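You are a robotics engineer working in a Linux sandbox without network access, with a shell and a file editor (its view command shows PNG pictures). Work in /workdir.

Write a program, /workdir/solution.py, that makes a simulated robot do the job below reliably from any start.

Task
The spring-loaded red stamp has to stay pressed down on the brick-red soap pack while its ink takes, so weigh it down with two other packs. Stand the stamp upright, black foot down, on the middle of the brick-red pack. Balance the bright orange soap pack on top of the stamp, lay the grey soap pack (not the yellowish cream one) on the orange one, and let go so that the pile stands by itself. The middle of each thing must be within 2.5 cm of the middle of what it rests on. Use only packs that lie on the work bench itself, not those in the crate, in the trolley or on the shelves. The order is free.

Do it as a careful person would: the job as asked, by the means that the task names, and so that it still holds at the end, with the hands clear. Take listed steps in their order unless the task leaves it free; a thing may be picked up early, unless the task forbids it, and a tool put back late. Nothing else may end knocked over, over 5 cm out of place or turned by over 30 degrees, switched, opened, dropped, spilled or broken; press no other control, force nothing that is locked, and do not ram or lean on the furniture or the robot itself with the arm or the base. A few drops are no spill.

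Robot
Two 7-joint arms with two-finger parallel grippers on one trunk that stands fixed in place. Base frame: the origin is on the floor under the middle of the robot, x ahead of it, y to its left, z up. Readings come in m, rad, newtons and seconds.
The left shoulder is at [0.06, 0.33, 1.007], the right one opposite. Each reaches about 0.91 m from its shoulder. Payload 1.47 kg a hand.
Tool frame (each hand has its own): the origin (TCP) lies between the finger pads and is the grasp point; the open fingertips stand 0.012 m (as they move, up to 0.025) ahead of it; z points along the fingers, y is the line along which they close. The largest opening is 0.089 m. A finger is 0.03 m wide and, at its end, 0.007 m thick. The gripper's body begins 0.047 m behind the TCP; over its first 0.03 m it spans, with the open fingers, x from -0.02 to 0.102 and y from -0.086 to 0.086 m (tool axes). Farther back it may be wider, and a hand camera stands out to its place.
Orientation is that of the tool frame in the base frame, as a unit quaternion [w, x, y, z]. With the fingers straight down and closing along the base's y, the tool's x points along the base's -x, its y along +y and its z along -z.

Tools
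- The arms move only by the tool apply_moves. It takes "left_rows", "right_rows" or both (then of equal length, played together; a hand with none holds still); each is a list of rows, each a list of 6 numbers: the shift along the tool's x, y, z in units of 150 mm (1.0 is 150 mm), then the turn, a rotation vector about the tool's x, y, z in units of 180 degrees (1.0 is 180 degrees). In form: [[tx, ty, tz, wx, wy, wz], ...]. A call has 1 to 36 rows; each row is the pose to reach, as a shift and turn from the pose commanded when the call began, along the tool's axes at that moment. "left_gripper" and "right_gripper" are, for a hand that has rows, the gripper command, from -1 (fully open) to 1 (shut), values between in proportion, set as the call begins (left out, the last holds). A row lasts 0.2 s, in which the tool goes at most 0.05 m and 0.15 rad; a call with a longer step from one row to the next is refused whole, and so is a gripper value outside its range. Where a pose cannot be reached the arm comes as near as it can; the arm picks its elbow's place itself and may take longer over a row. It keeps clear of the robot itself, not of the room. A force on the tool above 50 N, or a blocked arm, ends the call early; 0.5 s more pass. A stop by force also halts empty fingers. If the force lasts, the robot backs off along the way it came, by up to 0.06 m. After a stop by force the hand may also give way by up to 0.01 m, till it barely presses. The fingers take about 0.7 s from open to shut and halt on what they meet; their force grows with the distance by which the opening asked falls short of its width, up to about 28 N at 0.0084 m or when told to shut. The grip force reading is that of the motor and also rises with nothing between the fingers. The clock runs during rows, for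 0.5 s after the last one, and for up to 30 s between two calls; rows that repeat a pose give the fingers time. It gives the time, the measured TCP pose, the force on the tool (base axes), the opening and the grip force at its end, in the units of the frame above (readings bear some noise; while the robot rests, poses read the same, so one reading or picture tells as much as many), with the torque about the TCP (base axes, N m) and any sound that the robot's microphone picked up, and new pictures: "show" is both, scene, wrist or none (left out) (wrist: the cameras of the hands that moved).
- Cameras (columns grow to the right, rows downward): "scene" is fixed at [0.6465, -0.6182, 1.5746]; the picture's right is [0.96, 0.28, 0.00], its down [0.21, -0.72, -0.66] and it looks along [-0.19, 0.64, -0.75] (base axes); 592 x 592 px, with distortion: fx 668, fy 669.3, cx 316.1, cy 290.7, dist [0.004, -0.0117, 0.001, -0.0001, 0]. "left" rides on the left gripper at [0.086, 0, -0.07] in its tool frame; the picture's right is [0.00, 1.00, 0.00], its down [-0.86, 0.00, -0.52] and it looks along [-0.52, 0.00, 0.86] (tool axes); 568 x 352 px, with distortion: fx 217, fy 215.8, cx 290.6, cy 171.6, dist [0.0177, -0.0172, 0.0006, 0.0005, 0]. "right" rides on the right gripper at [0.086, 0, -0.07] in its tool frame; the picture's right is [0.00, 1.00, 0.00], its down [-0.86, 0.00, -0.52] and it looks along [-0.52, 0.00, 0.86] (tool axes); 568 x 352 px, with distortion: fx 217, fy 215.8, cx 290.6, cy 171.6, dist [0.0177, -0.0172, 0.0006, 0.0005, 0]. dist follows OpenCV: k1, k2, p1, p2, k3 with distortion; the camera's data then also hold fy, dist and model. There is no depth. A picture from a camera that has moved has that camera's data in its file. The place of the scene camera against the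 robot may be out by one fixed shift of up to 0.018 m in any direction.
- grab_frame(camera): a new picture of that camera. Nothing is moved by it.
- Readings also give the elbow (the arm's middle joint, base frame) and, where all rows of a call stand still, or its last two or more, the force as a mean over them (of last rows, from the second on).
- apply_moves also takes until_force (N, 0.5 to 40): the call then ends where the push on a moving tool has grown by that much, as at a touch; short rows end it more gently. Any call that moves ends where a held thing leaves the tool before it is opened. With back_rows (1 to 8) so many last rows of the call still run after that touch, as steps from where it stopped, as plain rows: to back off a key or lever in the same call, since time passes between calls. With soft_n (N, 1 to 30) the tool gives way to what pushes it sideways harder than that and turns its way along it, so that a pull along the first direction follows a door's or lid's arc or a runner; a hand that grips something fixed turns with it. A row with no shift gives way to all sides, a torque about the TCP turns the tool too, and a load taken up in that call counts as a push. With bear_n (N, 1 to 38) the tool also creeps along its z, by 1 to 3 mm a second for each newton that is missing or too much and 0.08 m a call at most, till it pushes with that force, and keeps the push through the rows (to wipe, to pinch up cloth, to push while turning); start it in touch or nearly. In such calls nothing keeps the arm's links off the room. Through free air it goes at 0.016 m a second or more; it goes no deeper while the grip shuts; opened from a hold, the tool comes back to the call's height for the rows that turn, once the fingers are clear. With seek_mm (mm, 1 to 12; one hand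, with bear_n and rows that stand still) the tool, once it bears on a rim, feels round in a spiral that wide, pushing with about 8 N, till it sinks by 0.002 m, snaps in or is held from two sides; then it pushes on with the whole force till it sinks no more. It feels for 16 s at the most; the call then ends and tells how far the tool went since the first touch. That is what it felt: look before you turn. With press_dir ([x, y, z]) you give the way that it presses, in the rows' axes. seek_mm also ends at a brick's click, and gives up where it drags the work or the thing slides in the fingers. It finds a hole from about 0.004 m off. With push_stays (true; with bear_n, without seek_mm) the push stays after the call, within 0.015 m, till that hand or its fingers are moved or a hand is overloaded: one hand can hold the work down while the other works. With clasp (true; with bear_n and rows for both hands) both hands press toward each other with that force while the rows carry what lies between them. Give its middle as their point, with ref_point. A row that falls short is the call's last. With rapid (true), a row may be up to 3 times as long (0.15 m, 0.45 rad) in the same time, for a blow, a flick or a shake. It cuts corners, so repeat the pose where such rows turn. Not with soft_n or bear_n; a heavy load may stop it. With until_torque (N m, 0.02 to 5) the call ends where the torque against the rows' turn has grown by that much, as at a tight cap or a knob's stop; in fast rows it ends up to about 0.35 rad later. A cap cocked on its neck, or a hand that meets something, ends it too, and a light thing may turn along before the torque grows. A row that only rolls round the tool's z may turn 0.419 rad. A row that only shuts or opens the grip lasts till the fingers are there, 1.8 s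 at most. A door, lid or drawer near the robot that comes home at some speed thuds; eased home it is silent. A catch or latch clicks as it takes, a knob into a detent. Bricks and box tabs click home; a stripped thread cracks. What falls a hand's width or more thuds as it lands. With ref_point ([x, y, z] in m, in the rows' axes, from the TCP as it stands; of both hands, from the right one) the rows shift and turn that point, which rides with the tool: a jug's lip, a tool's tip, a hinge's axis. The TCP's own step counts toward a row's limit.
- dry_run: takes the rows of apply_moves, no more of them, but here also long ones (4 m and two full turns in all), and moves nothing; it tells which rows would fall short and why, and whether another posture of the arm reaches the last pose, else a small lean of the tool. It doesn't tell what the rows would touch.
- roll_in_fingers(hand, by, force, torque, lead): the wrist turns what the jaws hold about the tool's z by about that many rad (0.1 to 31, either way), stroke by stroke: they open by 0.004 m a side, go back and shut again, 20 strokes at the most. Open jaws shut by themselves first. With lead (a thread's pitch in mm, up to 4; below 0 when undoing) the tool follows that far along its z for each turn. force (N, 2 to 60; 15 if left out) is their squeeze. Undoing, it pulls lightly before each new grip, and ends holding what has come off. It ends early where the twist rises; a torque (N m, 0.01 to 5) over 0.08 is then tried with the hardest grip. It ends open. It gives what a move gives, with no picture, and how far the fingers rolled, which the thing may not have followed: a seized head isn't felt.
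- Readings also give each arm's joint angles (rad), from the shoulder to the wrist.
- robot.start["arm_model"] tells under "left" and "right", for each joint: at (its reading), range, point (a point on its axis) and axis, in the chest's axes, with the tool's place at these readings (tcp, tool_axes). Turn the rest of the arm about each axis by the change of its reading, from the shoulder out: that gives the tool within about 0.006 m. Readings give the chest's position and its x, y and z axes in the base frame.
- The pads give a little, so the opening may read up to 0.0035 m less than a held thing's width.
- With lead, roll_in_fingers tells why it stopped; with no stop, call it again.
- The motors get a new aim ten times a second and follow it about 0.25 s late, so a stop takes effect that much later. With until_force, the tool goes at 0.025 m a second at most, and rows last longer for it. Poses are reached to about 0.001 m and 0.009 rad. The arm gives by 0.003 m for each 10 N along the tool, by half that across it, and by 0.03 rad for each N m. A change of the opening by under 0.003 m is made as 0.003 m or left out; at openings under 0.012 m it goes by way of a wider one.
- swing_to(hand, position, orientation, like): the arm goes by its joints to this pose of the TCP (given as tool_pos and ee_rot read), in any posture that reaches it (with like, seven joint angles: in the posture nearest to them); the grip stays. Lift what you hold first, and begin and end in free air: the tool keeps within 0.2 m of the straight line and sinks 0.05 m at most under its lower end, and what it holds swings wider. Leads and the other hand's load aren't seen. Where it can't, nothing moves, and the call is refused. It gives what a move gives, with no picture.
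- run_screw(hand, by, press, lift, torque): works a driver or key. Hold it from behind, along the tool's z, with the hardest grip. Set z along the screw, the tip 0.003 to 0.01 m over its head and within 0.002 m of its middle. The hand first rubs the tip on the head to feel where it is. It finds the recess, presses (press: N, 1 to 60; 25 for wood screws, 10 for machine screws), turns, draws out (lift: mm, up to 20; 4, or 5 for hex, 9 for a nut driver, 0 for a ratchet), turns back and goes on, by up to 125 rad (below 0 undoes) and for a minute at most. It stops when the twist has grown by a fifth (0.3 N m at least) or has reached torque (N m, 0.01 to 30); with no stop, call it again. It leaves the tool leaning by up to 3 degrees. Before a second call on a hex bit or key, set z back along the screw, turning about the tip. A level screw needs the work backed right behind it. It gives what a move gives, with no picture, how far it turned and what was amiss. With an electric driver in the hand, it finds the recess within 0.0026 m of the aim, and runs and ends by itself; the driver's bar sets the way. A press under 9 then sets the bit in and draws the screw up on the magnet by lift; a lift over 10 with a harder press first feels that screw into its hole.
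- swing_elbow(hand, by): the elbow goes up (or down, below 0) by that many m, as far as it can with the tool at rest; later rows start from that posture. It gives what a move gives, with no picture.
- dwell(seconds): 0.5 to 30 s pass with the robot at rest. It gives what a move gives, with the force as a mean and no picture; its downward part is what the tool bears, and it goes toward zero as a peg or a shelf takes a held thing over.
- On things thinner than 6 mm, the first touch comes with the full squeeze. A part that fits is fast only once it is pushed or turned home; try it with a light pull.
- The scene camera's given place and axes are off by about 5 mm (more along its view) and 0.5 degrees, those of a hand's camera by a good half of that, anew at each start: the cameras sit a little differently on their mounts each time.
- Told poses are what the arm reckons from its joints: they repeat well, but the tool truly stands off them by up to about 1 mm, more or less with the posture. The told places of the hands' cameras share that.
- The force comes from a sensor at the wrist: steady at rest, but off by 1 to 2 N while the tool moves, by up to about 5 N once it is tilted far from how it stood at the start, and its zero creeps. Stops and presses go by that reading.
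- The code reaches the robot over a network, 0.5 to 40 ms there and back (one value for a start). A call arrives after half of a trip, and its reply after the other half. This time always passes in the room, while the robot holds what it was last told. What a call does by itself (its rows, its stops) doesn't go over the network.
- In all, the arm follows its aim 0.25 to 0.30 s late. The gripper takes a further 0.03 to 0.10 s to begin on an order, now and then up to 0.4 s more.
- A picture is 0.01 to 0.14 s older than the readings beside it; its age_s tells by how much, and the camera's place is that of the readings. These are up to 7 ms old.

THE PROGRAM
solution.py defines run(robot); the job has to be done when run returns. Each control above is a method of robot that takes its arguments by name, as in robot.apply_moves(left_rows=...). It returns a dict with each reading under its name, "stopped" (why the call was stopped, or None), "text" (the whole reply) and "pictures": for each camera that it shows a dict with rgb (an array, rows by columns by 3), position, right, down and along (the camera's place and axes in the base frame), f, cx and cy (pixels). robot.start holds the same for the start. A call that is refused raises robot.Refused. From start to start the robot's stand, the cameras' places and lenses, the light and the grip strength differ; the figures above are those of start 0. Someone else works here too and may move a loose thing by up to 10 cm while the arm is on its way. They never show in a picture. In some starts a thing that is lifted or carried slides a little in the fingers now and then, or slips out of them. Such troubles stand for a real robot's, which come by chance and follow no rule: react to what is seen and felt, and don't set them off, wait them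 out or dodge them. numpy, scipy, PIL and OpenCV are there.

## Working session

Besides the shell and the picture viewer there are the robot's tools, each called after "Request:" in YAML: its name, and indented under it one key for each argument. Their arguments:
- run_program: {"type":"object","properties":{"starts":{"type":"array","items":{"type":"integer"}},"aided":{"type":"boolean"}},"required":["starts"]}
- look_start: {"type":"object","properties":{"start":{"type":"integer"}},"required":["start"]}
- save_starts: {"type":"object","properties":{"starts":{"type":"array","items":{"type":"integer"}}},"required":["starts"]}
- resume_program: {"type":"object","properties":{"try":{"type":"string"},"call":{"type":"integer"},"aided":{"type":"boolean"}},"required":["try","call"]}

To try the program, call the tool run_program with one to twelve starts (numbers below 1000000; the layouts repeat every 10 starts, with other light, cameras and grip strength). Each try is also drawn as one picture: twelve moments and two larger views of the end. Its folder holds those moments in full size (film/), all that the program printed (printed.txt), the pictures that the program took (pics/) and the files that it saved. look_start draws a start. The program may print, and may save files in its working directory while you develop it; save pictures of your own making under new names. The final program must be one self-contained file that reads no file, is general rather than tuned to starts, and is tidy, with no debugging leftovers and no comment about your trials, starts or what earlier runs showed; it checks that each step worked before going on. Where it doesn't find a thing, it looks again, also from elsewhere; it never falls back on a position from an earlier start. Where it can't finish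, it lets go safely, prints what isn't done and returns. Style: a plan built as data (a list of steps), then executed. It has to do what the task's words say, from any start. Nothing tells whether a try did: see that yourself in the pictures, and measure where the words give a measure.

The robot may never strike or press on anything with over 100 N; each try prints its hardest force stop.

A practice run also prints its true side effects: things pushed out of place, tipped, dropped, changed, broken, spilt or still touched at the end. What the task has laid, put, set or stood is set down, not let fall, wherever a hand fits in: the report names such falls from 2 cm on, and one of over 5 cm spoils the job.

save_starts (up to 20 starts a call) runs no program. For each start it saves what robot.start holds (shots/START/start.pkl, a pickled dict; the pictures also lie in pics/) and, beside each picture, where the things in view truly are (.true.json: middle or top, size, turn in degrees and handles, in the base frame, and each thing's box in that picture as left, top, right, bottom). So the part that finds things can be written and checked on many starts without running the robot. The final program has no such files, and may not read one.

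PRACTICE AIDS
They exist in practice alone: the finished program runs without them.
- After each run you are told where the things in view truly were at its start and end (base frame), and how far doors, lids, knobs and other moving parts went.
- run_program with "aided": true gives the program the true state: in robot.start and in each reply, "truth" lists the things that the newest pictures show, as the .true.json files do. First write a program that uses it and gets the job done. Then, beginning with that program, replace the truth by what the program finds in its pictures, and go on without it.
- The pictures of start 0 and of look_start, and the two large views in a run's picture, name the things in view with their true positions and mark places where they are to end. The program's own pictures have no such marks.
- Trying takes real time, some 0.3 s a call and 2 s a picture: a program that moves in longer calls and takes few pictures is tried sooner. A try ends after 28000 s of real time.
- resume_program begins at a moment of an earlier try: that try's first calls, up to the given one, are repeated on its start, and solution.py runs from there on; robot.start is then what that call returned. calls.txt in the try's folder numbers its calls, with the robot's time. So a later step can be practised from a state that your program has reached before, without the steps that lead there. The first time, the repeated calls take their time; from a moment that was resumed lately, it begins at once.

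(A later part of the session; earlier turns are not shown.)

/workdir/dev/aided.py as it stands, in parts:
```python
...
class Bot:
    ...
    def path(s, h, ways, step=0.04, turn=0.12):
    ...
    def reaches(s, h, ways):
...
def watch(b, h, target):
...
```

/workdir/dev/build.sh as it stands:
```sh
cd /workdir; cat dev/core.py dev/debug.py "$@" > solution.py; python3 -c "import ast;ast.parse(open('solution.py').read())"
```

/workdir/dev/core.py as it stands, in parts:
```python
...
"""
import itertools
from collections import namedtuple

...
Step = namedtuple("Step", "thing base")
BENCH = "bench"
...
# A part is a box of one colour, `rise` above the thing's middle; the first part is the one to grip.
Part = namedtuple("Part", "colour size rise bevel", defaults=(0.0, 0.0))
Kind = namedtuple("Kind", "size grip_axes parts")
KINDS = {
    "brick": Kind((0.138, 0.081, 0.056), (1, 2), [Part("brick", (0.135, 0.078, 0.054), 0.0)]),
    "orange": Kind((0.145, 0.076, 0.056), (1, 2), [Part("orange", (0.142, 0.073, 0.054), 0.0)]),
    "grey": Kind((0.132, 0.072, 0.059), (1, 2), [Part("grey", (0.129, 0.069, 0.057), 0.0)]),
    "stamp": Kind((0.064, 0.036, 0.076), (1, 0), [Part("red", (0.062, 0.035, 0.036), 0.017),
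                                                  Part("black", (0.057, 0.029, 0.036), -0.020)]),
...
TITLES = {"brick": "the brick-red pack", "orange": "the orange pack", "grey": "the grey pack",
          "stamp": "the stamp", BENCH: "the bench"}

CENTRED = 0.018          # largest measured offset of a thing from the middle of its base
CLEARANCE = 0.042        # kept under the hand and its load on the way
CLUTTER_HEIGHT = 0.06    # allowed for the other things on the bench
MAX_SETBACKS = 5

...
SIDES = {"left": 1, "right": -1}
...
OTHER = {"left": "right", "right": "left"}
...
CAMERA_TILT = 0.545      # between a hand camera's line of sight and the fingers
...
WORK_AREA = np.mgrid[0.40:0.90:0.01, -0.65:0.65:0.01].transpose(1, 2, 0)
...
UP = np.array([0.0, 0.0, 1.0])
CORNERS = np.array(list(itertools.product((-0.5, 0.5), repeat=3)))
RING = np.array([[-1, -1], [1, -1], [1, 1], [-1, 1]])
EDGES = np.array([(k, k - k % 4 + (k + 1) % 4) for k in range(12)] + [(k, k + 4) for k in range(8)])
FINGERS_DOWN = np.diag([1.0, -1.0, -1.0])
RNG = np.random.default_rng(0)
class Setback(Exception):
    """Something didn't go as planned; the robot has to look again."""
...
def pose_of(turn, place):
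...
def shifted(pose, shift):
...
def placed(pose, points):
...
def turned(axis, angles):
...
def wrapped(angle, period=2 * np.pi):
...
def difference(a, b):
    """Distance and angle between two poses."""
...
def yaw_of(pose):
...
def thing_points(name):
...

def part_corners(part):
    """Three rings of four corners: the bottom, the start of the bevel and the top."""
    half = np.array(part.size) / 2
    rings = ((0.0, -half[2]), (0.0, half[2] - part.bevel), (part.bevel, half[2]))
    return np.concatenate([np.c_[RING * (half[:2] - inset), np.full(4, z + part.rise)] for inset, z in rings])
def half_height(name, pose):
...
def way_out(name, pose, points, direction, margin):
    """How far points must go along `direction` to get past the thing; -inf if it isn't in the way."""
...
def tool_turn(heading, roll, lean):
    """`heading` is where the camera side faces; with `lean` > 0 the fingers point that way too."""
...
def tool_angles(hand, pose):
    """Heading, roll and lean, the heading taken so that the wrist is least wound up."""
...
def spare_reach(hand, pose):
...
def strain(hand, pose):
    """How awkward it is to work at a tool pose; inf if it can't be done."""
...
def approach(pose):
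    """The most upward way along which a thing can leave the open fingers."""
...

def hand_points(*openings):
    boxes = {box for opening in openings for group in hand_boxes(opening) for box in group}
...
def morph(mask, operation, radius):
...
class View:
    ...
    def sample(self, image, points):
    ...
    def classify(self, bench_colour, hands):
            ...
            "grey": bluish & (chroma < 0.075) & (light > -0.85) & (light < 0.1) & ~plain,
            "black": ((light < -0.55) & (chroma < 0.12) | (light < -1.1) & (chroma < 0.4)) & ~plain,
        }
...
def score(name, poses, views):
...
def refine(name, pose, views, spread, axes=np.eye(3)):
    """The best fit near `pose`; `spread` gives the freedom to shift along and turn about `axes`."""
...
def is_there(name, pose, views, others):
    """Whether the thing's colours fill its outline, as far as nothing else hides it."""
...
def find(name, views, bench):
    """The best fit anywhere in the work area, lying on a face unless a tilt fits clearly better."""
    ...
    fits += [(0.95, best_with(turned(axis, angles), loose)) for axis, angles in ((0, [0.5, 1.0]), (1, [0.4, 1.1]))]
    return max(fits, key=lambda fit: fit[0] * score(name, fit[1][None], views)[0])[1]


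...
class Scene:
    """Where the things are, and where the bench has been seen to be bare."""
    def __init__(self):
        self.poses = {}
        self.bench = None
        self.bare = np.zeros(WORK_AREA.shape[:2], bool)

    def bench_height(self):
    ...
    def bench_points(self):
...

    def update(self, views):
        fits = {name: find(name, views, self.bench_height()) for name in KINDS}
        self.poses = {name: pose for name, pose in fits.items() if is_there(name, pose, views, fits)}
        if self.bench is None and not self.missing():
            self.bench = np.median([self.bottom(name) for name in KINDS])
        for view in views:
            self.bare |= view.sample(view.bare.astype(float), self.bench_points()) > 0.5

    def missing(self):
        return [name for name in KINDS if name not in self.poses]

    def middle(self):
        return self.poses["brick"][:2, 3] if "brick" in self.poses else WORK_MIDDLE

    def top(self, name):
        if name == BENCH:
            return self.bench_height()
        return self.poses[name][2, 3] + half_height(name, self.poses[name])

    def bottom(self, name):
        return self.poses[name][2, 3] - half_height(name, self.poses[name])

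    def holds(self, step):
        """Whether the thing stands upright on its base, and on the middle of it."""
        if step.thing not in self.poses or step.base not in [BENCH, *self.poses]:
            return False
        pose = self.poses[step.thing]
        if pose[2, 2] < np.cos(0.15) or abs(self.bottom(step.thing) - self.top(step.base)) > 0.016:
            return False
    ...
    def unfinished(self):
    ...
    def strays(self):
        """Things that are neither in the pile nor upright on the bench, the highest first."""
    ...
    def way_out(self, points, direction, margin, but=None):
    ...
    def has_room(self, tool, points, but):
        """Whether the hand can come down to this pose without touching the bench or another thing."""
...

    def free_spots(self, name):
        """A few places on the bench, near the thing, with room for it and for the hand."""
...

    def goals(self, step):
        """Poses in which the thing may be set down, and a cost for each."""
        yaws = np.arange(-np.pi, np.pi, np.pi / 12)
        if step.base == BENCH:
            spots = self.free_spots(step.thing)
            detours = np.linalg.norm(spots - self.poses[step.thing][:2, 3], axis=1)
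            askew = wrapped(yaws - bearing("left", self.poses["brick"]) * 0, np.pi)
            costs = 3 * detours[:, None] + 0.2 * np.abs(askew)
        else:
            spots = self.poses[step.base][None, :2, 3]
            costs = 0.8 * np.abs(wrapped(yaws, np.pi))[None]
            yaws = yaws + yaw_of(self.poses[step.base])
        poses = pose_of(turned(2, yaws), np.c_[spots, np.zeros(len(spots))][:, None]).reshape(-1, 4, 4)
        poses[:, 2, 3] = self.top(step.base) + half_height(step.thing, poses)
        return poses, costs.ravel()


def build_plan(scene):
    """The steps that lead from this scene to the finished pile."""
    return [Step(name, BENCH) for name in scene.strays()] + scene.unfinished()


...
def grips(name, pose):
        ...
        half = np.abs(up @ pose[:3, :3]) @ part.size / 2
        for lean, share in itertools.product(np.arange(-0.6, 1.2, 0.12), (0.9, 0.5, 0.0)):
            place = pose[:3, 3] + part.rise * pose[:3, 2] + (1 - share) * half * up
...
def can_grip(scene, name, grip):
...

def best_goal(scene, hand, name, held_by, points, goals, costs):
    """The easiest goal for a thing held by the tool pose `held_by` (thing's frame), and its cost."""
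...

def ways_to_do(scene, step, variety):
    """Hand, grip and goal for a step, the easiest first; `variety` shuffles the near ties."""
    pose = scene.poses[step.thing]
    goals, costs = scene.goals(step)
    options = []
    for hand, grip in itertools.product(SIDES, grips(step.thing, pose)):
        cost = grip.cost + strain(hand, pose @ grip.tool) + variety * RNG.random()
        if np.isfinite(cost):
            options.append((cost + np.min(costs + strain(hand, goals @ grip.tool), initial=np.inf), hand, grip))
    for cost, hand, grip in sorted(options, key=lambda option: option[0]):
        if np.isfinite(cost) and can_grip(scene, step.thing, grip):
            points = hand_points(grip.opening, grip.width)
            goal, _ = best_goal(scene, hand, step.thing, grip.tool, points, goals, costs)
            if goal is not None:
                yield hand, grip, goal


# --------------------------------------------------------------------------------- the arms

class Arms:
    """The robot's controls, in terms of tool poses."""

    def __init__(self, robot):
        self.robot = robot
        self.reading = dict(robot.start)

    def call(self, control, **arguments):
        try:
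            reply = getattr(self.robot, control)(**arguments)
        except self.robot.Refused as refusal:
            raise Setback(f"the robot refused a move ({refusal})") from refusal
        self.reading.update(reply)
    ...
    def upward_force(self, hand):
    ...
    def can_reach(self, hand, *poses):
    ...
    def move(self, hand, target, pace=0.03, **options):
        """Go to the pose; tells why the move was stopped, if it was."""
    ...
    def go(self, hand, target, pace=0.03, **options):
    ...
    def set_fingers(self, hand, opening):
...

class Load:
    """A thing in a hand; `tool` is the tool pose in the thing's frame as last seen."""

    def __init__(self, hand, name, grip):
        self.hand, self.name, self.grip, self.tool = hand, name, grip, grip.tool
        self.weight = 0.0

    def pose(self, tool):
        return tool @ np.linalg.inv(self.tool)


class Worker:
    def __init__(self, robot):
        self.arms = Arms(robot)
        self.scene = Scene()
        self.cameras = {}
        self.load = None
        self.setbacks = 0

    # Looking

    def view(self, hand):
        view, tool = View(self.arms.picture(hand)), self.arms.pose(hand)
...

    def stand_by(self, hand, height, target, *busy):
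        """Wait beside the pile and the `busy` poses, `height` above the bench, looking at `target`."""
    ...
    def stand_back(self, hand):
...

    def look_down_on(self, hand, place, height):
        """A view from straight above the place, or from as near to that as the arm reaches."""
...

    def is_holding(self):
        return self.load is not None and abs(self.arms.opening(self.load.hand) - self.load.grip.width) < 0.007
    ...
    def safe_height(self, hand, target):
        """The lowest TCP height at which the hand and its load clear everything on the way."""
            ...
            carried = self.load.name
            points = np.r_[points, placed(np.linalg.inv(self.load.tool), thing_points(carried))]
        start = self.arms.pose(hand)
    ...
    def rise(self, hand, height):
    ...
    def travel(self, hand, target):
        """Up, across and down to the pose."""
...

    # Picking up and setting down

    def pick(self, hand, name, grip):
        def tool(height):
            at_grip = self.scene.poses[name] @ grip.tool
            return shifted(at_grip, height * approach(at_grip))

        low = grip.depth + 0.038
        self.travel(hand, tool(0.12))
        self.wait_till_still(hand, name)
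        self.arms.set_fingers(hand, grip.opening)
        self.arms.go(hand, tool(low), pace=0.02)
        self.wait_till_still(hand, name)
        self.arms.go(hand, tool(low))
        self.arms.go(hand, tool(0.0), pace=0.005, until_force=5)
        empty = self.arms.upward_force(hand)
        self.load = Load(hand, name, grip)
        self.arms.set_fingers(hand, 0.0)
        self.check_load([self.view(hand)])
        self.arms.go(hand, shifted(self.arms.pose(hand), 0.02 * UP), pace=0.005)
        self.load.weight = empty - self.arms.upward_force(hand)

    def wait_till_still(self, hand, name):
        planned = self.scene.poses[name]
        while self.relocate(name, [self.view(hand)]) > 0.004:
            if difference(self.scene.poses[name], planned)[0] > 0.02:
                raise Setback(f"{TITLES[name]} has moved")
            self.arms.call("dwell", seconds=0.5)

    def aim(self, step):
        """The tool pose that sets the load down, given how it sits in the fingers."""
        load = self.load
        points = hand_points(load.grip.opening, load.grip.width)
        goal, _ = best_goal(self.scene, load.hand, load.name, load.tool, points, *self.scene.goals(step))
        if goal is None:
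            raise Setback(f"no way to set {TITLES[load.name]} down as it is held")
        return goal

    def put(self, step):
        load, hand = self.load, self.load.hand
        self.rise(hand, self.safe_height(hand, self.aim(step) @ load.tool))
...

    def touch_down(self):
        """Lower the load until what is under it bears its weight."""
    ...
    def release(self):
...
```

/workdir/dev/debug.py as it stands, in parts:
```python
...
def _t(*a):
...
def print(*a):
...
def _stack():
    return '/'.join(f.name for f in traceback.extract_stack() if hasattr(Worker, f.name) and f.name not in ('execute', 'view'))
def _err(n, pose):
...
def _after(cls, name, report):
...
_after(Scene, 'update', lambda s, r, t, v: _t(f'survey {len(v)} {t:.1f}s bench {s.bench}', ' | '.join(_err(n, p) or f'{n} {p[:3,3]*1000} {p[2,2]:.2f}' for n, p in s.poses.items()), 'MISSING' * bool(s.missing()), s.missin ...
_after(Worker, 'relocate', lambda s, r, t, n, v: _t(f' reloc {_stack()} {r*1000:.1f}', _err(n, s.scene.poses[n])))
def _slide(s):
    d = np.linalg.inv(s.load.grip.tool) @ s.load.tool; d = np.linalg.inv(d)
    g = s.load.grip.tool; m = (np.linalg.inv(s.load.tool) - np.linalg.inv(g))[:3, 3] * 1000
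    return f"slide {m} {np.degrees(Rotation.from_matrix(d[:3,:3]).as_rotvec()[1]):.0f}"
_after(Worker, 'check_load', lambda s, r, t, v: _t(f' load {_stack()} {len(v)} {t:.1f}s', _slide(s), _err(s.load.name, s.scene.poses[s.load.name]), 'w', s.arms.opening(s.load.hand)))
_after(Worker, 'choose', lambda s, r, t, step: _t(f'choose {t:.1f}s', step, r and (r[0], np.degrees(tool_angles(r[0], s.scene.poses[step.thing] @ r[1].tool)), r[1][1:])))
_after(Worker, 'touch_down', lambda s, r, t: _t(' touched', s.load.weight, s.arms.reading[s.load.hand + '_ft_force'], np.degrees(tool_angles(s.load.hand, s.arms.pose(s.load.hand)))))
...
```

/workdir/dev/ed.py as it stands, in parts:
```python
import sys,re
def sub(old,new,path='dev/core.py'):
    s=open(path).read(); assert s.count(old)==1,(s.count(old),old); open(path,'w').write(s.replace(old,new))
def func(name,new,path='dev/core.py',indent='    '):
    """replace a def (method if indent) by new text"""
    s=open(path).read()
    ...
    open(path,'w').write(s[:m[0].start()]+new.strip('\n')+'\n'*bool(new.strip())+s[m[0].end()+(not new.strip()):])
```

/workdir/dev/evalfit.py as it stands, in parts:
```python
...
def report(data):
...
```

```bash
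cd /workdir && cp dev/core.py dev/core_v1.py && python3 - <<'E'
import sys; sys.path.insert(0,'dev')
from ed import *
sub('import itertools\n','import functools\nimport itertools\n')
sub('''Kind = namedtuple("Kind", "size grip_axes parts")
''','''# `label_tint` is how much bluer than the wrapper the labels on a pack's top are.
Kind = namedtuple("Kind", "size grip_axes parts label_tint", defaults=(None,))
''')
sub('''[Part("brick", (0.135, 0.078, 0.054), 0.0)]),''','''[Part("brick", (0.135, 0.078, 0.054))]),''')
sub('''[Part("orange", (0.142, 0.073, 0.054), 0.0)]),''','''[Part("orange", (0.142, 0.073, 0.054))], 0.35),''')
sub('''[Part("grey", (0.129, 0.069, 0.057), 0.0)]),''','''[Part("grey", (0.129, 0.069, 0.057))], -0.045),''')
sub('CENTRED = 0.018 ','CENTRED = 0.014 ')
sub('MAX_SETBACKS = 5','MAX_SETBACKS = 6\nMAX_SEARCHES = 3         # for a thing that can\'t be found')
sub('''def hand_points(*openings):''','''@functools.cache
def hand_points(*openings):''')
sub('''"black": ((light < -0.55) & (chroma < 0.12) | (light < -1.1) & (chroma < 0.4)) & ~plain,''',
    '''"black": ((light < -0.55 + 0.15 * bluish) & (chroma < 0.12) | (light < -1.1) & (chroma < 0.4)) & ~plain,''')
sub('''    return max(fits, key=lambda fit: fit[0] * score(name, fit[1][None], views)[0])[1]
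''','''    pose = max(fits, key=lambda fit: fit[0] * score(name, fit[1][None], views)[0])[1]
    if KINDS[name].label_tint and (pose[2, 2] < -0.7 or pose[2, 2] < 0.7 and label_vote(name, pose, views) < 0):
        return pose @ pose_of(turned(0, np.pi), np.zeros(3))
    return pose


def label_vote(name, pose, views):
    """Above zero if a pack's labels are on the face that its z points to, below if on the opposite one."""
    kind = KINDS[name]
    along = np.outer([-1, 1], np.linspace(0.33, 0.46, 6)).ravel()
    strips = [list(itertools.product(along, across, [0.5])) for across in ((-0.12, -0.04, 0.04, 0.12),
                                                                           (-0.38, -0.32, 0.32, 0.38))]
    vote = 0.0
    for view in views:
        sight = (view.place - pose[:3, 3]) @ pose[:3, :3]
        side = np.sign(sight[2])
        points = placed(pose, np.array(strips) * kind.size * [1, 1, side])
        labels, wrapper = np.median(view.sample(view.log[..., 2] - view.log[..., 0], points), 1)
        in_sight = view.sample(view.masks[kind.parts[0].colour].astype(float), points).mean() ** 4
        area = max(abs(sight[2]) - kind.size[2] / 2, 0) / np.linalg.norm(sight) ** 3
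        vote += side * area * in_sight * (np.clip((labels - wrapper) / kind.label_tint, 0, 1) - 0.4)
    return vote
''')
sub('''        self.bench = None
        self.bare =''','''        self.bench = None
        self.front = 0.0
        self.bare =''')
func('update','''
    def update(self, views):
        fits = {name: find(name, views, self.bench_height()) for name in KINDS}
        self.poses = {name: pose for name, pose in fits.items() if is_there(name, pose, views, fits)}
        self.poses = {name: pose for name, pose in self.poses.items() if not self.floats(name)}
        self.infer_hidden_stamp()
        if self.bench is None and not self.missing():
            self.bench = np.median([self.bottom(name) for name in KINDS])
            self.front = min(placed(pose, thing_points(name))[:, 0].min() for name, pose in self.poses.items())
        for view in views:
            self.bare |= view.sample(view.bare.astype(float), self.bench_points()) > 0.5
        for name in self.poses:
            self.bare |= self.footprint(name, 0.02)

    def floats(self, name):
        """Whether the thing would hang in the air, as a look-alike in the background seems to."""
        near = [np.linalg.norm((pose - self.poses[name])[:2, 3]) < 0.1 for pose in self.poses.values()]
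        return sum(near) < 2 and self.bottom(name) > self.top(BENCH) + 0.085

    def infer_hidden_stamp(self):
        """The orange pack hides the stamp, but nothing else can hold it level at that height."""
        if "brick" in self.poses and "orange" in self.poses:
            brick, orange = self.poses["brick"], self.poses["orange"]
            gap = self.bottom("orange") - self.top("brick")
            if orange[2, 2] > 0.98 and 0.052 < gap < 0.088 and np.linalg.norm((orange - brick)[:2, 3]) < 0.05:
                self.poses["stamp"] = shifted(brick, (half_height("brick", brick) + gap / 2) * UP)
''')
sub('''abs(self.bottom(step.thing) - self.top(step.base)) > 0.016:''','''abs(self.bottom(step.thing) - self.top(step.base)) > 0.018:''')
func('free_spots','''
    def footprint(self, name, margin):
        return way_out(name, self.poses[name], self.bench_points()[..., None, :], UP, margin) > 0

    def room(self, name):
        """For each spot of the work area, the distance to whatever would be in the thing's way."""
        free = morph(self.bare, cv2.MORPH_CLOSE, 2) & (WORK_AREA[..., 0] > self.front - 0.02)
        for other in self.poses.keys() - {name}:
            free &= ~self.footprint(other, 0.02)
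        return 0.01 * cv2.distanceTransform(np.pad(free, 1).astype(np.uint8), cv2.DIST_L2, 5)[1:-1, 1:-1]

    def free_spots(self, name):
        """A few places on the bench, near the thing, with room for it and for the hand."""
        spots = WORK_AREA[(self.room(name) > 0.085) & (np.linalg.norm(WORK_AREA - self.middle(), axis=2) > 0.19)]
        chosen = []
        for spot in sorted(spots, key=lambda spot: np.linalg.norm(spot - self.poses[name][:2, 3]) + 2 * spot[0]):
            if len(chosen) < 8 and all(np.linalg.norm(spot - other) > 0.07 for other in chosen):
                chosen.append(spot)
        return np.reshape(chosen, (-1, 2))

    def way_to_the_open(self, name):
        """The short shift along the bench that gives the thing most room."""
        shifts = 0.05 * turned(2, np.arange(0, 2 * np.pi, np.pi / 8))[:, :, 0]
        spots = placed(shifted(self.poses[name], shifts), thing_points(name))[..., :2]
        room = map_coordinates(self.room(name), np.moveaxis(spots - WORK_AREA[0, 0], -1, 0) / 0.01, order=1)
        return shifts[np.argmax(np.sqrt(np.minimum(room, 0.06)).mean(1) - 0.2 * shifts[:, 0])]
''')
func('goals','''
    def goals(self, step):
        """Poses in which the thing may be set down, and a cost for each.

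        On the bench, a thing that can't be turned upright in one go may rest on an end or a side.
        """
        yaws = np.arange(-np.pi, np.pi, np.pi / 12)
        askew = np.abs(wrapped(yaws, np.pi))
        if step.base == BENCH:
            spots = self.free_spots(step.thing)
            rests = [np.eye(3)] + [turned(1, -np.pi / 2) @ turned(2, k * np.pi / 2) for k in range(4)]
            turns = turned(2, yaws) @ np.array(rests)[:, None]
            costs = np.r_[[0.2 * askew], np.array([[2], [3], [2], [3]]) + 0.2 * np.abs(yaws)]
            costs = costs + 3 * np.linalg.norm(spots - self.poses[step.thing][:2, 3], axis=1)[:, None, None]
        else:
            spots = self.poses[step.base][None, :2, 3]
            turns, costs = turned(2, yaws + yaw_of(self.poses[step.base])), 0.8 * askew
        poses = pose_of(turns.reshape(-1, 3, 3), np.c_[spots, np.zeros(len(spots))][:, None]).reshape(-1, 4, 4)
        poses[:, 2, 3] = self.top(step.base) + half_height(step.thing, poses)
        return poses, costs.ravel()
''')
sub('''    return [Step(name, BENCH) for name in scene.strays()] + scene.unfinished()''',
    '''    return [Step(name, BENCH) for name in scene.strays()] + scene.unfinished()''')
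sub('np.arange(-0.6, 1.2, 0.12)','np.arange(-0.6, 1.45, 0.12)')
func('best_goal','''
def goal_costs(scene, hand, grip, goals, costs):
    """`costs` plus the trouble of reaching each goal with this grip; inf where that can't be done."""
    tools = goals @ grip.tool
    lowest = (tools[:, 2, :3] @ hand_points(grip.opening, grip.width).T).min(1) + tools[:, 2, 3]
    gap = lowest - scene.top(BENCH)
    lever = np.linalg.norm((tools - goals)[:, :2, 3], axis=1)
    return np.where(gap > 0.003, costs + strain(hand, tools) + 40 * lever + 60 * np.maximum(0.015 - gap, 0), np.inf)


def best_goal(scene, hand, name, grip, goals, costs):
    """The easiest goal with room for the hand, or None."""
    costs = goal_costs(scene, hand, grip, goals, costs)
    for k in np.argsort(costs)[:40]:
        if np.isfinite(costs[k]) and scene.has_room(goals[k] @ grip.tool, hand_points(grip.opening, grip.width), name):
            return goals[k]
    return None
''',indent='')
func('ways_to_do','''
def ways_to_do(scene, step, variety):
    """Hand, grip and goal for a step, the easiest first; `variety` shuffles the near ties."""
    pose = scene.poses[step.thing]
    goals, costs = scene.goals(step)
    options = []
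    for hand, grip in itertools.product(SIDES, grips(step.thing, pose)):
        cost = grip.cost + strain(hand, pose @ grip.tool) + variety * RNG.random()
        if np.isfinite(cost):
            options.append((cost + goal_costs(scene, hand, grip, goals, costs).min(initial=np.inf), hand, grip))
    for cost, hand, grip in sorted(options, key=lambda option: option[0]):
        if np.isfinite(cost) and can_grip(scene, step.thing, grip):
            goal = best_goal(scene, hand, step.thing, grip, goals, costs)
            if goal is not None:
                yield hand, grip, goal


def ways_to_drag(scene, name, shift):
    """Hand and tool pose, the easiest first, for shut fingers that press on the thing and follow `shift`."""
    pose = scene.poses[name]
    middle = pose[:3, 3] + KINDS[name].parts[0].rise * pose[:3, 2]
    top = middle + way_out(name, pose, middle[None], UP, 0.0) * UP
    options = []
    for hand, heading, lean in itertools.product(SIDES, np.arange(-np.pi, np.pi, np.pi / 6), (0.15, 0.35, 0.55)):
        turn = tool_turn(heading, 0.0, lean)
        tool = pose_of(turn, top - turn @ [-0.008, 0.0, 0.026])
        ends = [tool, shifted(tool, shift)]
        if all(scene.has_room(end, hand_points(0.0), name) for end in ends):
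            options.append((sum(strain(hand, end) for end in ends), hand, tool))
    return [option[1:] for option in sorted(options, key=lambda option: option[0]) if np.isfinite(option[0])]
''',indent='')
s=open('dev/core.py').read()
s=s[:s.index('class Load:')]+'''class Load:
    """A thing in a hand, with the grip as it was last seen."""

    def __init__(self, hand, name, grip):
        self.hand, self.name, self.grip = hand, name, grip
        self.weight = 0.0


class Worker:
    def __init__(self, robot):
        self.arms = Arms(robot)
        self.scene = Scene()
        self.cameras = {}
        self.load = None
        self.setbacks = 0

    # Looking

'''+s[s.index('    def view(self, hand):'):s.index('    def look_down_on(')]+'''    def hover(self, hand, place, height):
        """Bring the camera straight above the place, or as near to that as the arm reaches."""
        for back in np.arange(0.0, 0.3, 0.03):
            tool = pose_of(tool_turn(0.0, 0.0, CAMERA_TILT + 2 * back), place + [-0.05 - back, 0, height])
            if spare_reach(hand, tool) > 0.02:
                break
        self.travel(hand, tool)

    def survey(self, thorough):
        """Find everything; look from above as well if asked to, or if something is missing or astray."""
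        for hand in sorted(SIDES, key=lambda hand: SIDES[hand] * self.arms.pose(hand)[1, 3]):
            self.stand_back(hand)
        views = self.views()
        self.scene.update(views)
        thorough = thorough or self.scene.strays()
        for ahead, aside in ((0.0, 0.12), (0.0, 0.38), (0.12, 0.22)):
            if not thorough and not self.scene.missing():
                return
            for hand, side in SIDES.items():
                self.hover(hand, np.r_[self.scene.middle() + [ahead, side * aside], self.scene.top(BENCH)], 0.30)
                views.append(self.view(hand))
                self.stand_back(hand)
            self.scene.update(views)
            thorough = False

    def inspect(self, hand, name):
        """Take a close look at a thing from above."""
        self.hover(hand, np.r_[self.scene.poses[name][:2, 3], self.scene.top(name)], 0.12)
        self.follow(name, [hand])

    def follow(self, name, hands):
        """Update where a thing is, looking till it lies still."""
        planned = self.scene.poses[name]
        for _ in range(4):
            views, last = self.views(hands), self.scene.poses[name]
            pose = track(name, last, views)
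            if difference(pose, planned)[0] > 0.02 or not is_there(name, pose, views, self.scene.poses):
                break
            self.scene.poses[name] = pose
            distance, angle = difference(pose, last)
            if distance < 0.004 and angle < 0.08:
                return
            self.arms.call("dwell", seconds=0.5)
        raise Setback(f"{TITLES[name]} has moved")

    def check_base(self, step, view):
        """Make sure that the pile has stayed where it was inspected."""
        poses = self.scene.poses
        if (difference(track("brick", poses["brick"], [view]), poses["brick"])[0] > 0.012
                or not is_there(step.base, poses[step.base], [view], poses)):
            raise Setback(f"{TITLES[step.base]} has moved")

    def check_load(self, views, may_tilt=True):
        """Make sure that the thing is still held, and see how it sits in the fingers."""
        load, tool = self.load, self.arms.pose(self.load.hand)
        if not self.is_holding():
            raise Setback(f"{TITLES[load.name]} is not in the fingers")
        pose = tool @ np.linalg.inv(load.grip.tool)
        for spread in (0.012, 0.003):
            pose = refine(load.name, pose, views, [spread, 0, spread, 0, 10 * spread * may_tilt, 0], tool[:3, :3])
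        if not is_there(load.name, pose, views, {}):
            raise Setback(f"can't see how {TITLES[load.name]} sits in the fingers")
        load.grip = load.grip._replace(tool=np.linalg.inv(pose) @ tool)
        self.scene.poses[load.name] = pose

'''+s[s.index('    def is_holding('):s.index('    # Picking up and')]+'''    # Picking up and setting down

    def pick(self, hand, name, grip):
        def tool(height):
            at_grip = self.scene.poses[name] @ grip.tool
            return shifted(at_grip, height * approach(at_grip))

        self.inspect(hand, name)
        self.arms.set_fingers(hand, grip.opening)
        self.travel(hand, tool(grip.depth + 0.038))
        self.follow(name, SIDES)
        self.arms.go(hand, tool(grip.depth + 0.038))
        self.arms.go(hand, tool(0.0), pace=0.005, until_force=5)
        empty = self.arms.upward_force(hand)
        self.load = Load(hand, name, grip)
        self.arms.set_fingers(hand, 0.0)
        self.check_load([self.view(hand)], may_tilt=False)
        self.arms.go(hand, shifted(self.arms.pose(hand), 0.02 * UP), pace=0.005)
        self.load.weight = empty - self.arms.upward_force(hand)

    def aim(self, goals, costs):
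        """The best of the goals for the load, given how it sits in the fingers."""
        load = self.load
        goal = best_goal(self.scene, load.hand, load.name, load.grip, goals, costs)
        if goal is None:
            raise Setback(f"no way to set {TITLES[load.name]} down as it is held")
        return goal

    def put(self, step):
        load, hand = self.load, self.load.hand
        self.rise(hand, self.safe_height(hand, self.arms.pose(hand)))
        self.check_load(self.views())
        goal = self.aim(*self.scene.goals(step))
        self.travel(hand, shifted(goal @ load.grip.tool, CLEARANCE * UP))
        for _ in range(4):
            self.line_up(step, goal)
            self.touch_down()
            self.check_load(self.views())
            if step.base == BENCH or np.linalg.norm((self.scene.poses[load.name] - goal)[:2, 3]) < 0.005:
                return self.release()
            self.arms.go(hand, shifted(self.arms.pose(hand), 0.025 * UP), pace=0.005)
        raise Setback(f"can't centre {TITLES[load.name]}")

    def line_up(self, step, goal):
        """Bring the load to just above its goal, making up for any slide in the fingers."""
        load, hand = self.load, self.load.hand
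        for _ in range(6):
            held_in, watching = self.views([hand, OTHER[hand]])
            self.check_load([held_in, watching])
            if step.base != BENCH:
                self.check_base(step, watching)
            target = shifted(self.aim(goal[None], 0.0) @ load.grip.tool, 0.012 * UP)
            distance, angle = difference(self.arms.pose(hand), target)
            if distance < 0.003 and angle < 0.06:
                return
            self.rise(hand, target[2, 3])
            self.arms.go(hand, target, pace=0.008)

'''+s[s.index('    def touch_down('):s.index('    # Steps')]+'''    def drag(self, name):
        """Slide a thing that can't be gripped toward the open bench, with shut fingers on its top."""
        shift = self.scene.way_to_the_open(name)
        ways = ways_to_drag(self.scene, name, shift)
        if not ways:
            raise Setback(f"no way to take {TITLES[name]}")
        hand, tool = ways[0]
        self.stand_by(OTHER[hand], 0.25, tool[:3, 3], tool)
        self.inspect(hand, name)
        self.arms.set_fingers(hand, 0.0)
        self.travel(hand, shifted(tool, 0.02 * UP))
        if not self.arms.move(hand, shifted(tool, -0.02 * UP), pace=0.003, until_force=3):
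            raise Setback(f"felt nothing of {TITLES[name]}")
        for way in (0.0, 1.0):
            self.arms.move(hand, shifted(self.arms.pose(hand), way * shift), pace=0.004,
                           bear_n=8, press_dir=(-UP @ tool[:3, :3]).tolist())
        self.rise(hand, self.arms.pose(hand)[2, 3] + 0.04)

    # Steps

    def choose(self, step):
        """A hand and a grip for the step, or None; the other hand takes its place to watch."""
        variety = 0.05 * min(self.setbacks, 10)
        for hand, grip, goal in itertools.islice(ways_to_do(self.scene, step, variety), 12):
            start, end = self.scene.poses[step.thing] @ grip.tool, goal @ grip.tool
            self.stand_by(OTHER[hand], 0.25, goal[:3, 3], start, end)
            if self.arms.can_reach(hand, shifted(start, 0.12 * UP), start, shifted(end, 0.08 * UP), end):
                return hand, grip
        return None

    def execute(self, step):
        """Make the step hold. A thing that is crowded or has toppled takes more than one move."""
        print(f"Setting {TITLES[step.thing]} on {TITLES[step.base]}.")
        for _ in range(4):
            if {step.thing, step.base} & set(self.scene.missing()):
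                raise Setback("can't find " + " and ".join(TITLES[name] for name in self.scene.missing()))
            way = self.choose(step)
            if way is None:
                self.drag(step.thing)
            else:
                if step.base != BENCH:
                    self.inspect(way[0], step.base)
                self.pick(way[0], step.thing, way[1])
                self.put(step)
            self.survey(thorough=step.base == BENCH)
            if self.scene.holds(step):
                return
            if build_plan(self.scene)[0] != step:
                break
        raise Setback(f"{TITLES[step.thing]} isn't standing on {TITLES[step.base]}")

    def let_go(self):
        """Leave both hands empty, setting down whatever is still held."""
        if self.is_holding():
            try:
                self.put(Step(self.load.name, BENCH))
            except Setback:
                if self.is_holding():
                    hand = self.load.hand
                    self.arms.move(hand, shifted(self.arms.pose(hand), -0.25 * UP), pace=0.005, until_force=4)
        if self.load:
            self.release()


def run(robot):
    worker = Worker(robot)
    scene, searches = worker.scene, 0
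    while True:
        try:
            worker.let_go()
            worker.survey(thorough=worker.setbacks > 0)
            searches = searches + 1 if scene.missing() else 0
            if worker.setbacks >= MAX_SETBACKS or searches >= MAX_SEARCHES:
                break
            for step in build_plan(scene):
                worker.execute(step)
            if not scene.unfinished():
                break
            raise Setback("the pile is out of true")
        except Setback as setback:
            print(f"Setback: {setback}.")
            worker.setbacks += 1
            if worker.setbacks > MAX_SETBACKS + 2:
                break
    for step in scene.unfinished():
        print(f"Not done: {TITLES[step.thing]} is not on {TITLES[step.base]}.")
    if not scene.unfinished():
        print("The pile stands.")
'''
open('dev/core.py','w').write(s)
sub('''    def stand_by(self,''','''    def views(self, hands=SIDES):
        return [self.view(hand) for hand in hands]

    def stand_by(self,''')
sub('np.linalg.inv(self.load.tool), thing_points','np.linalg.inv(self.load.grip.tool), thing_points')
d='dev/debug.py'
sub("""f.name not in ('execute', 'view'))""","""f.name not in ('execute', 'view', 'views'))""",d)
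sub("""_after(Worker, 'relocate', lambda s, r, t, n, v: _t(f' reloc {_stack()} {r*1000:.1f}', _err(n, s.scene.poses[n])))""",
"""_after(Worker, 'follow', lambda s, r, t, n, v: _t(f' follow {_stack()}', _err(n, s.scene.poses[n])))
_track = track
def track(name, pose, views):
    r = _track(name, pose, views)
    d, a = difference(r, pose)
    if 'check_base' in _stack() or d > 0.004 or a > 0.08: _t(f'   track {_stack()} {name} {d*1000:.1f} {np.degrees(a):.0f}')
    return r
_after(Worker, 'drag', lambda s, r, t, n: _t('dragged', n))
_after(Load, '__init__', lambda s, r, t, h, n, g: setattr(s, 'first', g.tool))
_after(Worker, 'aim', lambda s, r, t, g, c: len(g) > 30 and _t(' aim', r[:3, 3] * 1000, 'up', r[2, :3], np.degrees(tool_angles(s.load.hand, r @ s.load.grip.tool))))""",d)
sub("""    d = np.linalg.inv(s.load.grip.tool) @ s.load.tool; d = np.linalg.inv(d)
    g = s.load.grip.tool; m = (np.linalg.inv(s.load.tool) - np.linalg.inv(g))[:3, 3] * 1000""",
"""    d = np.linalg.inv(s.load.first) @ s.load.grip.tool; d = np.linalg.inv(d)
    g = s.load.first; m = (np.linalg.inv(s.load.grip.tool) - np.linalg.inv(g))[:3, 3] * 1000""",d)
sub("""np.degrees(tool_angles(r[0], s.scene.poses[step.thing] @ r[1].tool)), r[1][1:])))""","""np.degrees(tool_angles(r[0], s.scene.poses[step.thing] @ r[1].tool)), np.array(r[1][1:4]) * 1000)))""",d)
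E
bash dev/build.sh; python3 -m pyflakes dev/core.py 2>/dev/null; python3 dev/evalfit.py r stamp
python3 - <<'E'
import sys; sys.path.insert(0,'dev')
import evalfit, core
for size,bev in (((0.060,0.035,0.036),0.006),((0.062,0.035,0.036),0.005),((0.060,0.034,0.036),0.0)):
    core.KINDS['stamp'].parts[0]=core.Part('red',size,0.017,bev); print(size,bev); evalfit.report(evalfit.prepare(['stamp']))
E
```

```text
stamp  above        10 mean [ 1.2  0.4  0.   0.   0.  -0.2] sd [0.5 0.6 0.  0.  0.  0.5]
stamp  grip         10 mean [-1.4 -0.   3.  -0.   4.   0. ] sd [0.4 0.  0.9 0.  0.3 0. ]
stamp  held2        3 mean [ 1.5 -0.   0.3 -0.   4.  -0. ] sd [1.9 0.  1.6 0.  4.3 0. ]
stamp  hover        12 mean [-0.3  2.4  0.   0.   0.  -0. ] sd [0.5 0.5 0.  0.  0.  0.4]
stamp  near         10 mean [-0.2  2.4  0.   0.   0.  -0.1] sd [0.4 0.4 0.  0.  0.  0.4]
stamp  survey       20 mean [ 0.2  0.4  0.9  0.  -0.   2.6] sd [0.9 1.2 1.1 0.  0.  2.7]
(0.06, 0.035, 0.036) 0.006
stamp  above        10 mean [1.7 0.4 0.  0.  0.  0.8] sd [0.7 0.6 0.  0.  0.  0.7]
stamp  grip         10 mean [ 3.3 -0.  -3.8  0.   2.6 -0. ] sd [0.7 0.  0.8 0.  0.4 0. ]
stamp  held2        3 mean [ 5.7 -0.  -5.9 -0.   2.1  0. ] sd [1.  0.  0.7 0.  2.8 0. ]
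stamp  hover        12 mean [-0.4  0.2  0.   0.   0.   0.1] sd [0.5 0.5 0.  0.  0.  0.4]
stamp  near         10 mean [-0.2 -1.2  0.   0.   0.   0.2] sd [0.4 0.4 0.  0.  0.  0.3]
stamp  survey       20 mean [ 0.3  0.4  4.6 -0.   0.   0.7] sd [0.8 1.1 0.9 0.  0.  1.2]
(0.062, 0.035, 0.036) 0.005
stamp  above        10 mean [1.5 0.4 0.  0.  0.  0.3] sd [0.5 0.7 0.  0.  0.  0.9]
stamp  grip         10 mean [ 1.4 -0.  -1.6 -0.   4.   0. ] sd [0.6 0.  0.8 0.  0.2 0. ]
stamp  held2        3 mean [ 3.5  0.  -3.7 -0.   3.  -0. ] sd [1.2 0.  1.2 0.  3.2 0. ]
stamp  hover        12 mean [-0.3  0.6  0.  -0.   0.   0. ] sd [0.5 0.4 0.  0.  0.  0.4]
stamp  near         10 mean [-0.2 -0.5  0.   0.   0.   0.1] sd [0.3 0.5 0.  0.  0.  0.2]
stamp  survey       20 mean [ 0.2  0.5  3.9 -0.  -0.   1.1] sd [0.9 1.1 0.9 0.  0.  1.2]
(0.06, 0.034, 0.036) 0.0
stamp  above        10 mean [1.3 0.3 0.  0.  0.  0.6] sd [0.6 0.7 0.  0.  0.  0.7]
stamp  grip         10 mean [ 0.5 -0.   1.5 -0.   2.5  0. ] sd [0.4 0.  0.8 0.  0.3 0. ]
stamp  held2        3 mean [ 3.  -0.  -0.9 -0.   2.1 -0. ] sd [1.7 0.  1.7 0.  2.5 0. ]
stamp  hover        12 mean [-0.4  1.7  0.   0.   0.   0.1] sd [0.5 0.5 0.  0.  0.  0.4]
stamp  near         10 mean [-0.2  1.5  0.  -0.   0.   0.2] sd [0.4 0.5 0.  0.  0.  0.2]
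stamp  survey       20 mean [0.2 0.5 1.1 0.  0.  1.9] sd [0.7 1.2 1.1 0.  0.  2. ]
```

```bash
cd /workdir && python3 - <<'E'
import sys; sys.path.insert(0,'dev')
from ed import *
sub('Part = namedtuple("Part", "colour size rise bevel", defaults=(0.0, 0.0))','Part = namedtuple("Part", "colour size rise", defaults=(0.0,))')
sub('(0.062, 0.035, 0.036), 0.017','(0.060, 0.034, 0.036), 0.017')
sub('''RING = np.array([[-1, -1], [1, -1], [1, 1], [-1, 1]])
EDGES = np.array([(k, k - k % 4 + (k + 1) % 4) for k in range(12)] + [(k, k + 4) for k in range(8)])
''','''EDGES = np.array([(k, k | bit) for k in range(8) for bit in (1, 2, 4) if not k & bit])
''')
func('part_corners','''
def part_corners(part):
    return CORNERS * part.size + part.rise * UP
''',indent='')
E
python3 dev/evalfit.py r stamp; bash dev/build.sh
```

```text
stamp  above        10 mean [1.3 0.3 0.  0.  0.  0.6] sd [0.6 0.7 0.  0.  0.  0.7]
stamp  grip         10 mean [ 0.5  0.   1.5 -0.   2.5  0. ] sd [0.4 0.  0.8 0.  0.3 0. ]
stamp  held2        3 mean [ 3.  -0.  -0.9 -0.   2.1  0. ] sd [1.7 0.  1.7 0.  2.5 0. ]
stamp  hover        12 mean [-0.4  1.7  0.   0.   0.   0.1] sd [0.5 0.5 0.  0.  0.  0.4]
stamp  near         10 mean [-0.2  1.5  0.   0.   0.   0.2] sd [0.4 0.5 0.  0.  0.  0.2]
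stamp  survey       20 mean [ 0.2  0.5  1.1 -0.   0.   1.7] sd [0.7 1.2 1.1 0.  0.  1.8]
```

Request:
run_program:
  starts: [0,1,3]
  aided: true

```text
start 0: the program ran to its end; ended at 440 s after 297 calls; force stops 0; side effects: none; picture: runs/011_start0/film.png
truly, at the start (base frame, m): self-inking stamp middle [0.6, 0.07, 0.894], turned 90.0 degrees; turmeric soap pack middle [0.62, -0.1, 0.878], turned 90.0 degrees; sticky herbal soap pack middle [0.62, -0.3, 0.878], turned 90.0 degrees; dusty rose soap pack middle [0.64, 0.2, 0.879], turned 90.0 degrees; stamp's sprung foot middle [0.6, 0.07, 0.869], slid to -0.0 (shut 0.0, open 0.012)
truly, at the end (base frame, m): self-inking stamp middle [0.618, -0.1, 0.942], turned 1.0 degrees; turmeric soap pack middle [0.62, -0.1, 0.878], turned 90.0 degrees; sticky herbal soap pack middle [0.621, -0.098, 1.002], turned 90.0 degrees; dusty rose soap pack middle [0.642, 0.201, 0.879], turned 92.0 degrees; stamp's sprung foot middle [0.618, -0.1, 0.925], slid to 0.0083 (shut 0.0, open 0.012)
truly, parts that move: stamp's sprung foot slides from 0 (shut) to 12 (open) mm: -0 at the start, -0 to 8.3 on the way, 8.3 at the end
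Setback: the orange pack has moved.
Setback: can't see how the grey pack sits in the fingers.
Setback: can't see how the grey pack sits in the fingers.
Setback: can't see how the grey pack sits in the fingers.
Setback: can't see how the grey pack sits in the fingers.
Setback: can't see how the grey pack sits in the fingers.
Not done: the grey pack is not on the orange pack.

start 1: the program ran to its end; ended at 475 s after 312 calls; force stops 0; side effects: none; picture: runs/011_start1/film.png
truly, at the start (base frame, m): self-inking stamp middle [0.55, 0.17, 0.894], turned 90.0 degrees; turmeric soap pack middle [0.57, 0.0, 0.878], turned 90.0 degrees; sticky herbal soap pack middle [0.57, -0.2, 0.878], turned 90.0 degrees; dusty rose soap pack middle [0.59, 0.3, 0.879], turned 90.0 degrees; stamp's sprung foot middle [0.55, 0.17, 0.869], slid to -0.0 (shut 0.0, open 0.012)
truly, at the end (base frame, m): self-inking stamp middle [0.57, 0.0, 0.942], turned 0.0 degrees; turmeric soap pack middle [0.57, 0.0, 0.878], turned 90.0 degrees; sticky herbal soap pack middle [0.571, -0.001, 1.002], turned 90.0 degrees; dusty rose soap pack middle [0.594, 0.304, 0.879], turned 108.0 degrees; stamp's sprung foot middle [0.57, 0.0, 0.925], slid to 0.0082 (shut 0.0, open 0.012)
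truly, parts that move: stamp's sprung foot slides from 0 (shut) to 12 (open) mm: -0 at the start, -0 to 10.3 on the way, 8.2 at the end; scan key slides from 0 (shut) to 2 (open) mm: -0 at the start, -0 to -0 on the way, -0 at the end
Setback: can't see how the grey pack sits in the fingers.
Setback: can't see how the grey pack sits in the fingers.
Setback: can't see how the grey pack sits in the fingers.
Setback: stopped in row 5 (left hand): the held thing left the tool; the commanded pose is now the measured one.
Setback: can't see how the grey pack sits in the fingers.
Setback: can't see how the grey pack sits in the fingers.
Not done: the grey pack is not on the orange pack.

start 3: the program ran to its end; ended at 420 s after 287 calls; force stops 0; side effects: none; picture: runs/011_start3/film.png
truly, at the start (base frame, m): self-inking stamp middle [0.6, 0.07, 0.894], turned 90.0 degrees; turmeric soap pack middle [0.62, -0.1, 0.878], turned 90.0 degrees; sticky herbal soap pack middle [0.62, -0.3, 0.878], turned 90.0 degrees; dusty rose soap pack middle [0.64, 0.2, 0.879], turned 90.0 degrees; stamp's sprung foot middle [0.6, 0.07, 0.869], slid to -0.0 (shut 0.0, open 0.012)
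truly, at the end (base frame, m): self-inking stamp middle [0.619, -0.1, 0.942], turned 1.0 degrees; turmeric soap pack middle [0.62, -0.1, 0.878], turned 90.0 degrees; sticky herbal soap pack middle [0.62, -0.101, 1.002], turned 90.0 degrees; dusty rose soap pack middle [0.716, 0.128, 0.879], turned 92.0 degrees; stamp's sprung foot middle [0.619, -0.1, 0.925], slid to 0.0083 (shut 0.0, open 0.012)
truly, parts that move: stamp's sprung foot slides from 0 (shut) to 12 (open) mm: -0 at the start, -0 to 9.1 on the way, 8.3 at the end; spray bottle trigger turns from 0 (shut) to 20 (open) degrees: -0 at the start, -0 to -0 on the way, -0 at the end
Setback: the grey pack has moved.
Setback: can't see how the grey pack sits in the fingers.
Setback: can't see how the grey pack sits in the fingers.
Setback: can't see how the grey pack sits in the fingers.
Setback: can't see how the grey pack sits in the fingers.
Setback: can't see how the grey pack sits in the fingers.
Not done: the grey pack is not on the orange pack.
```

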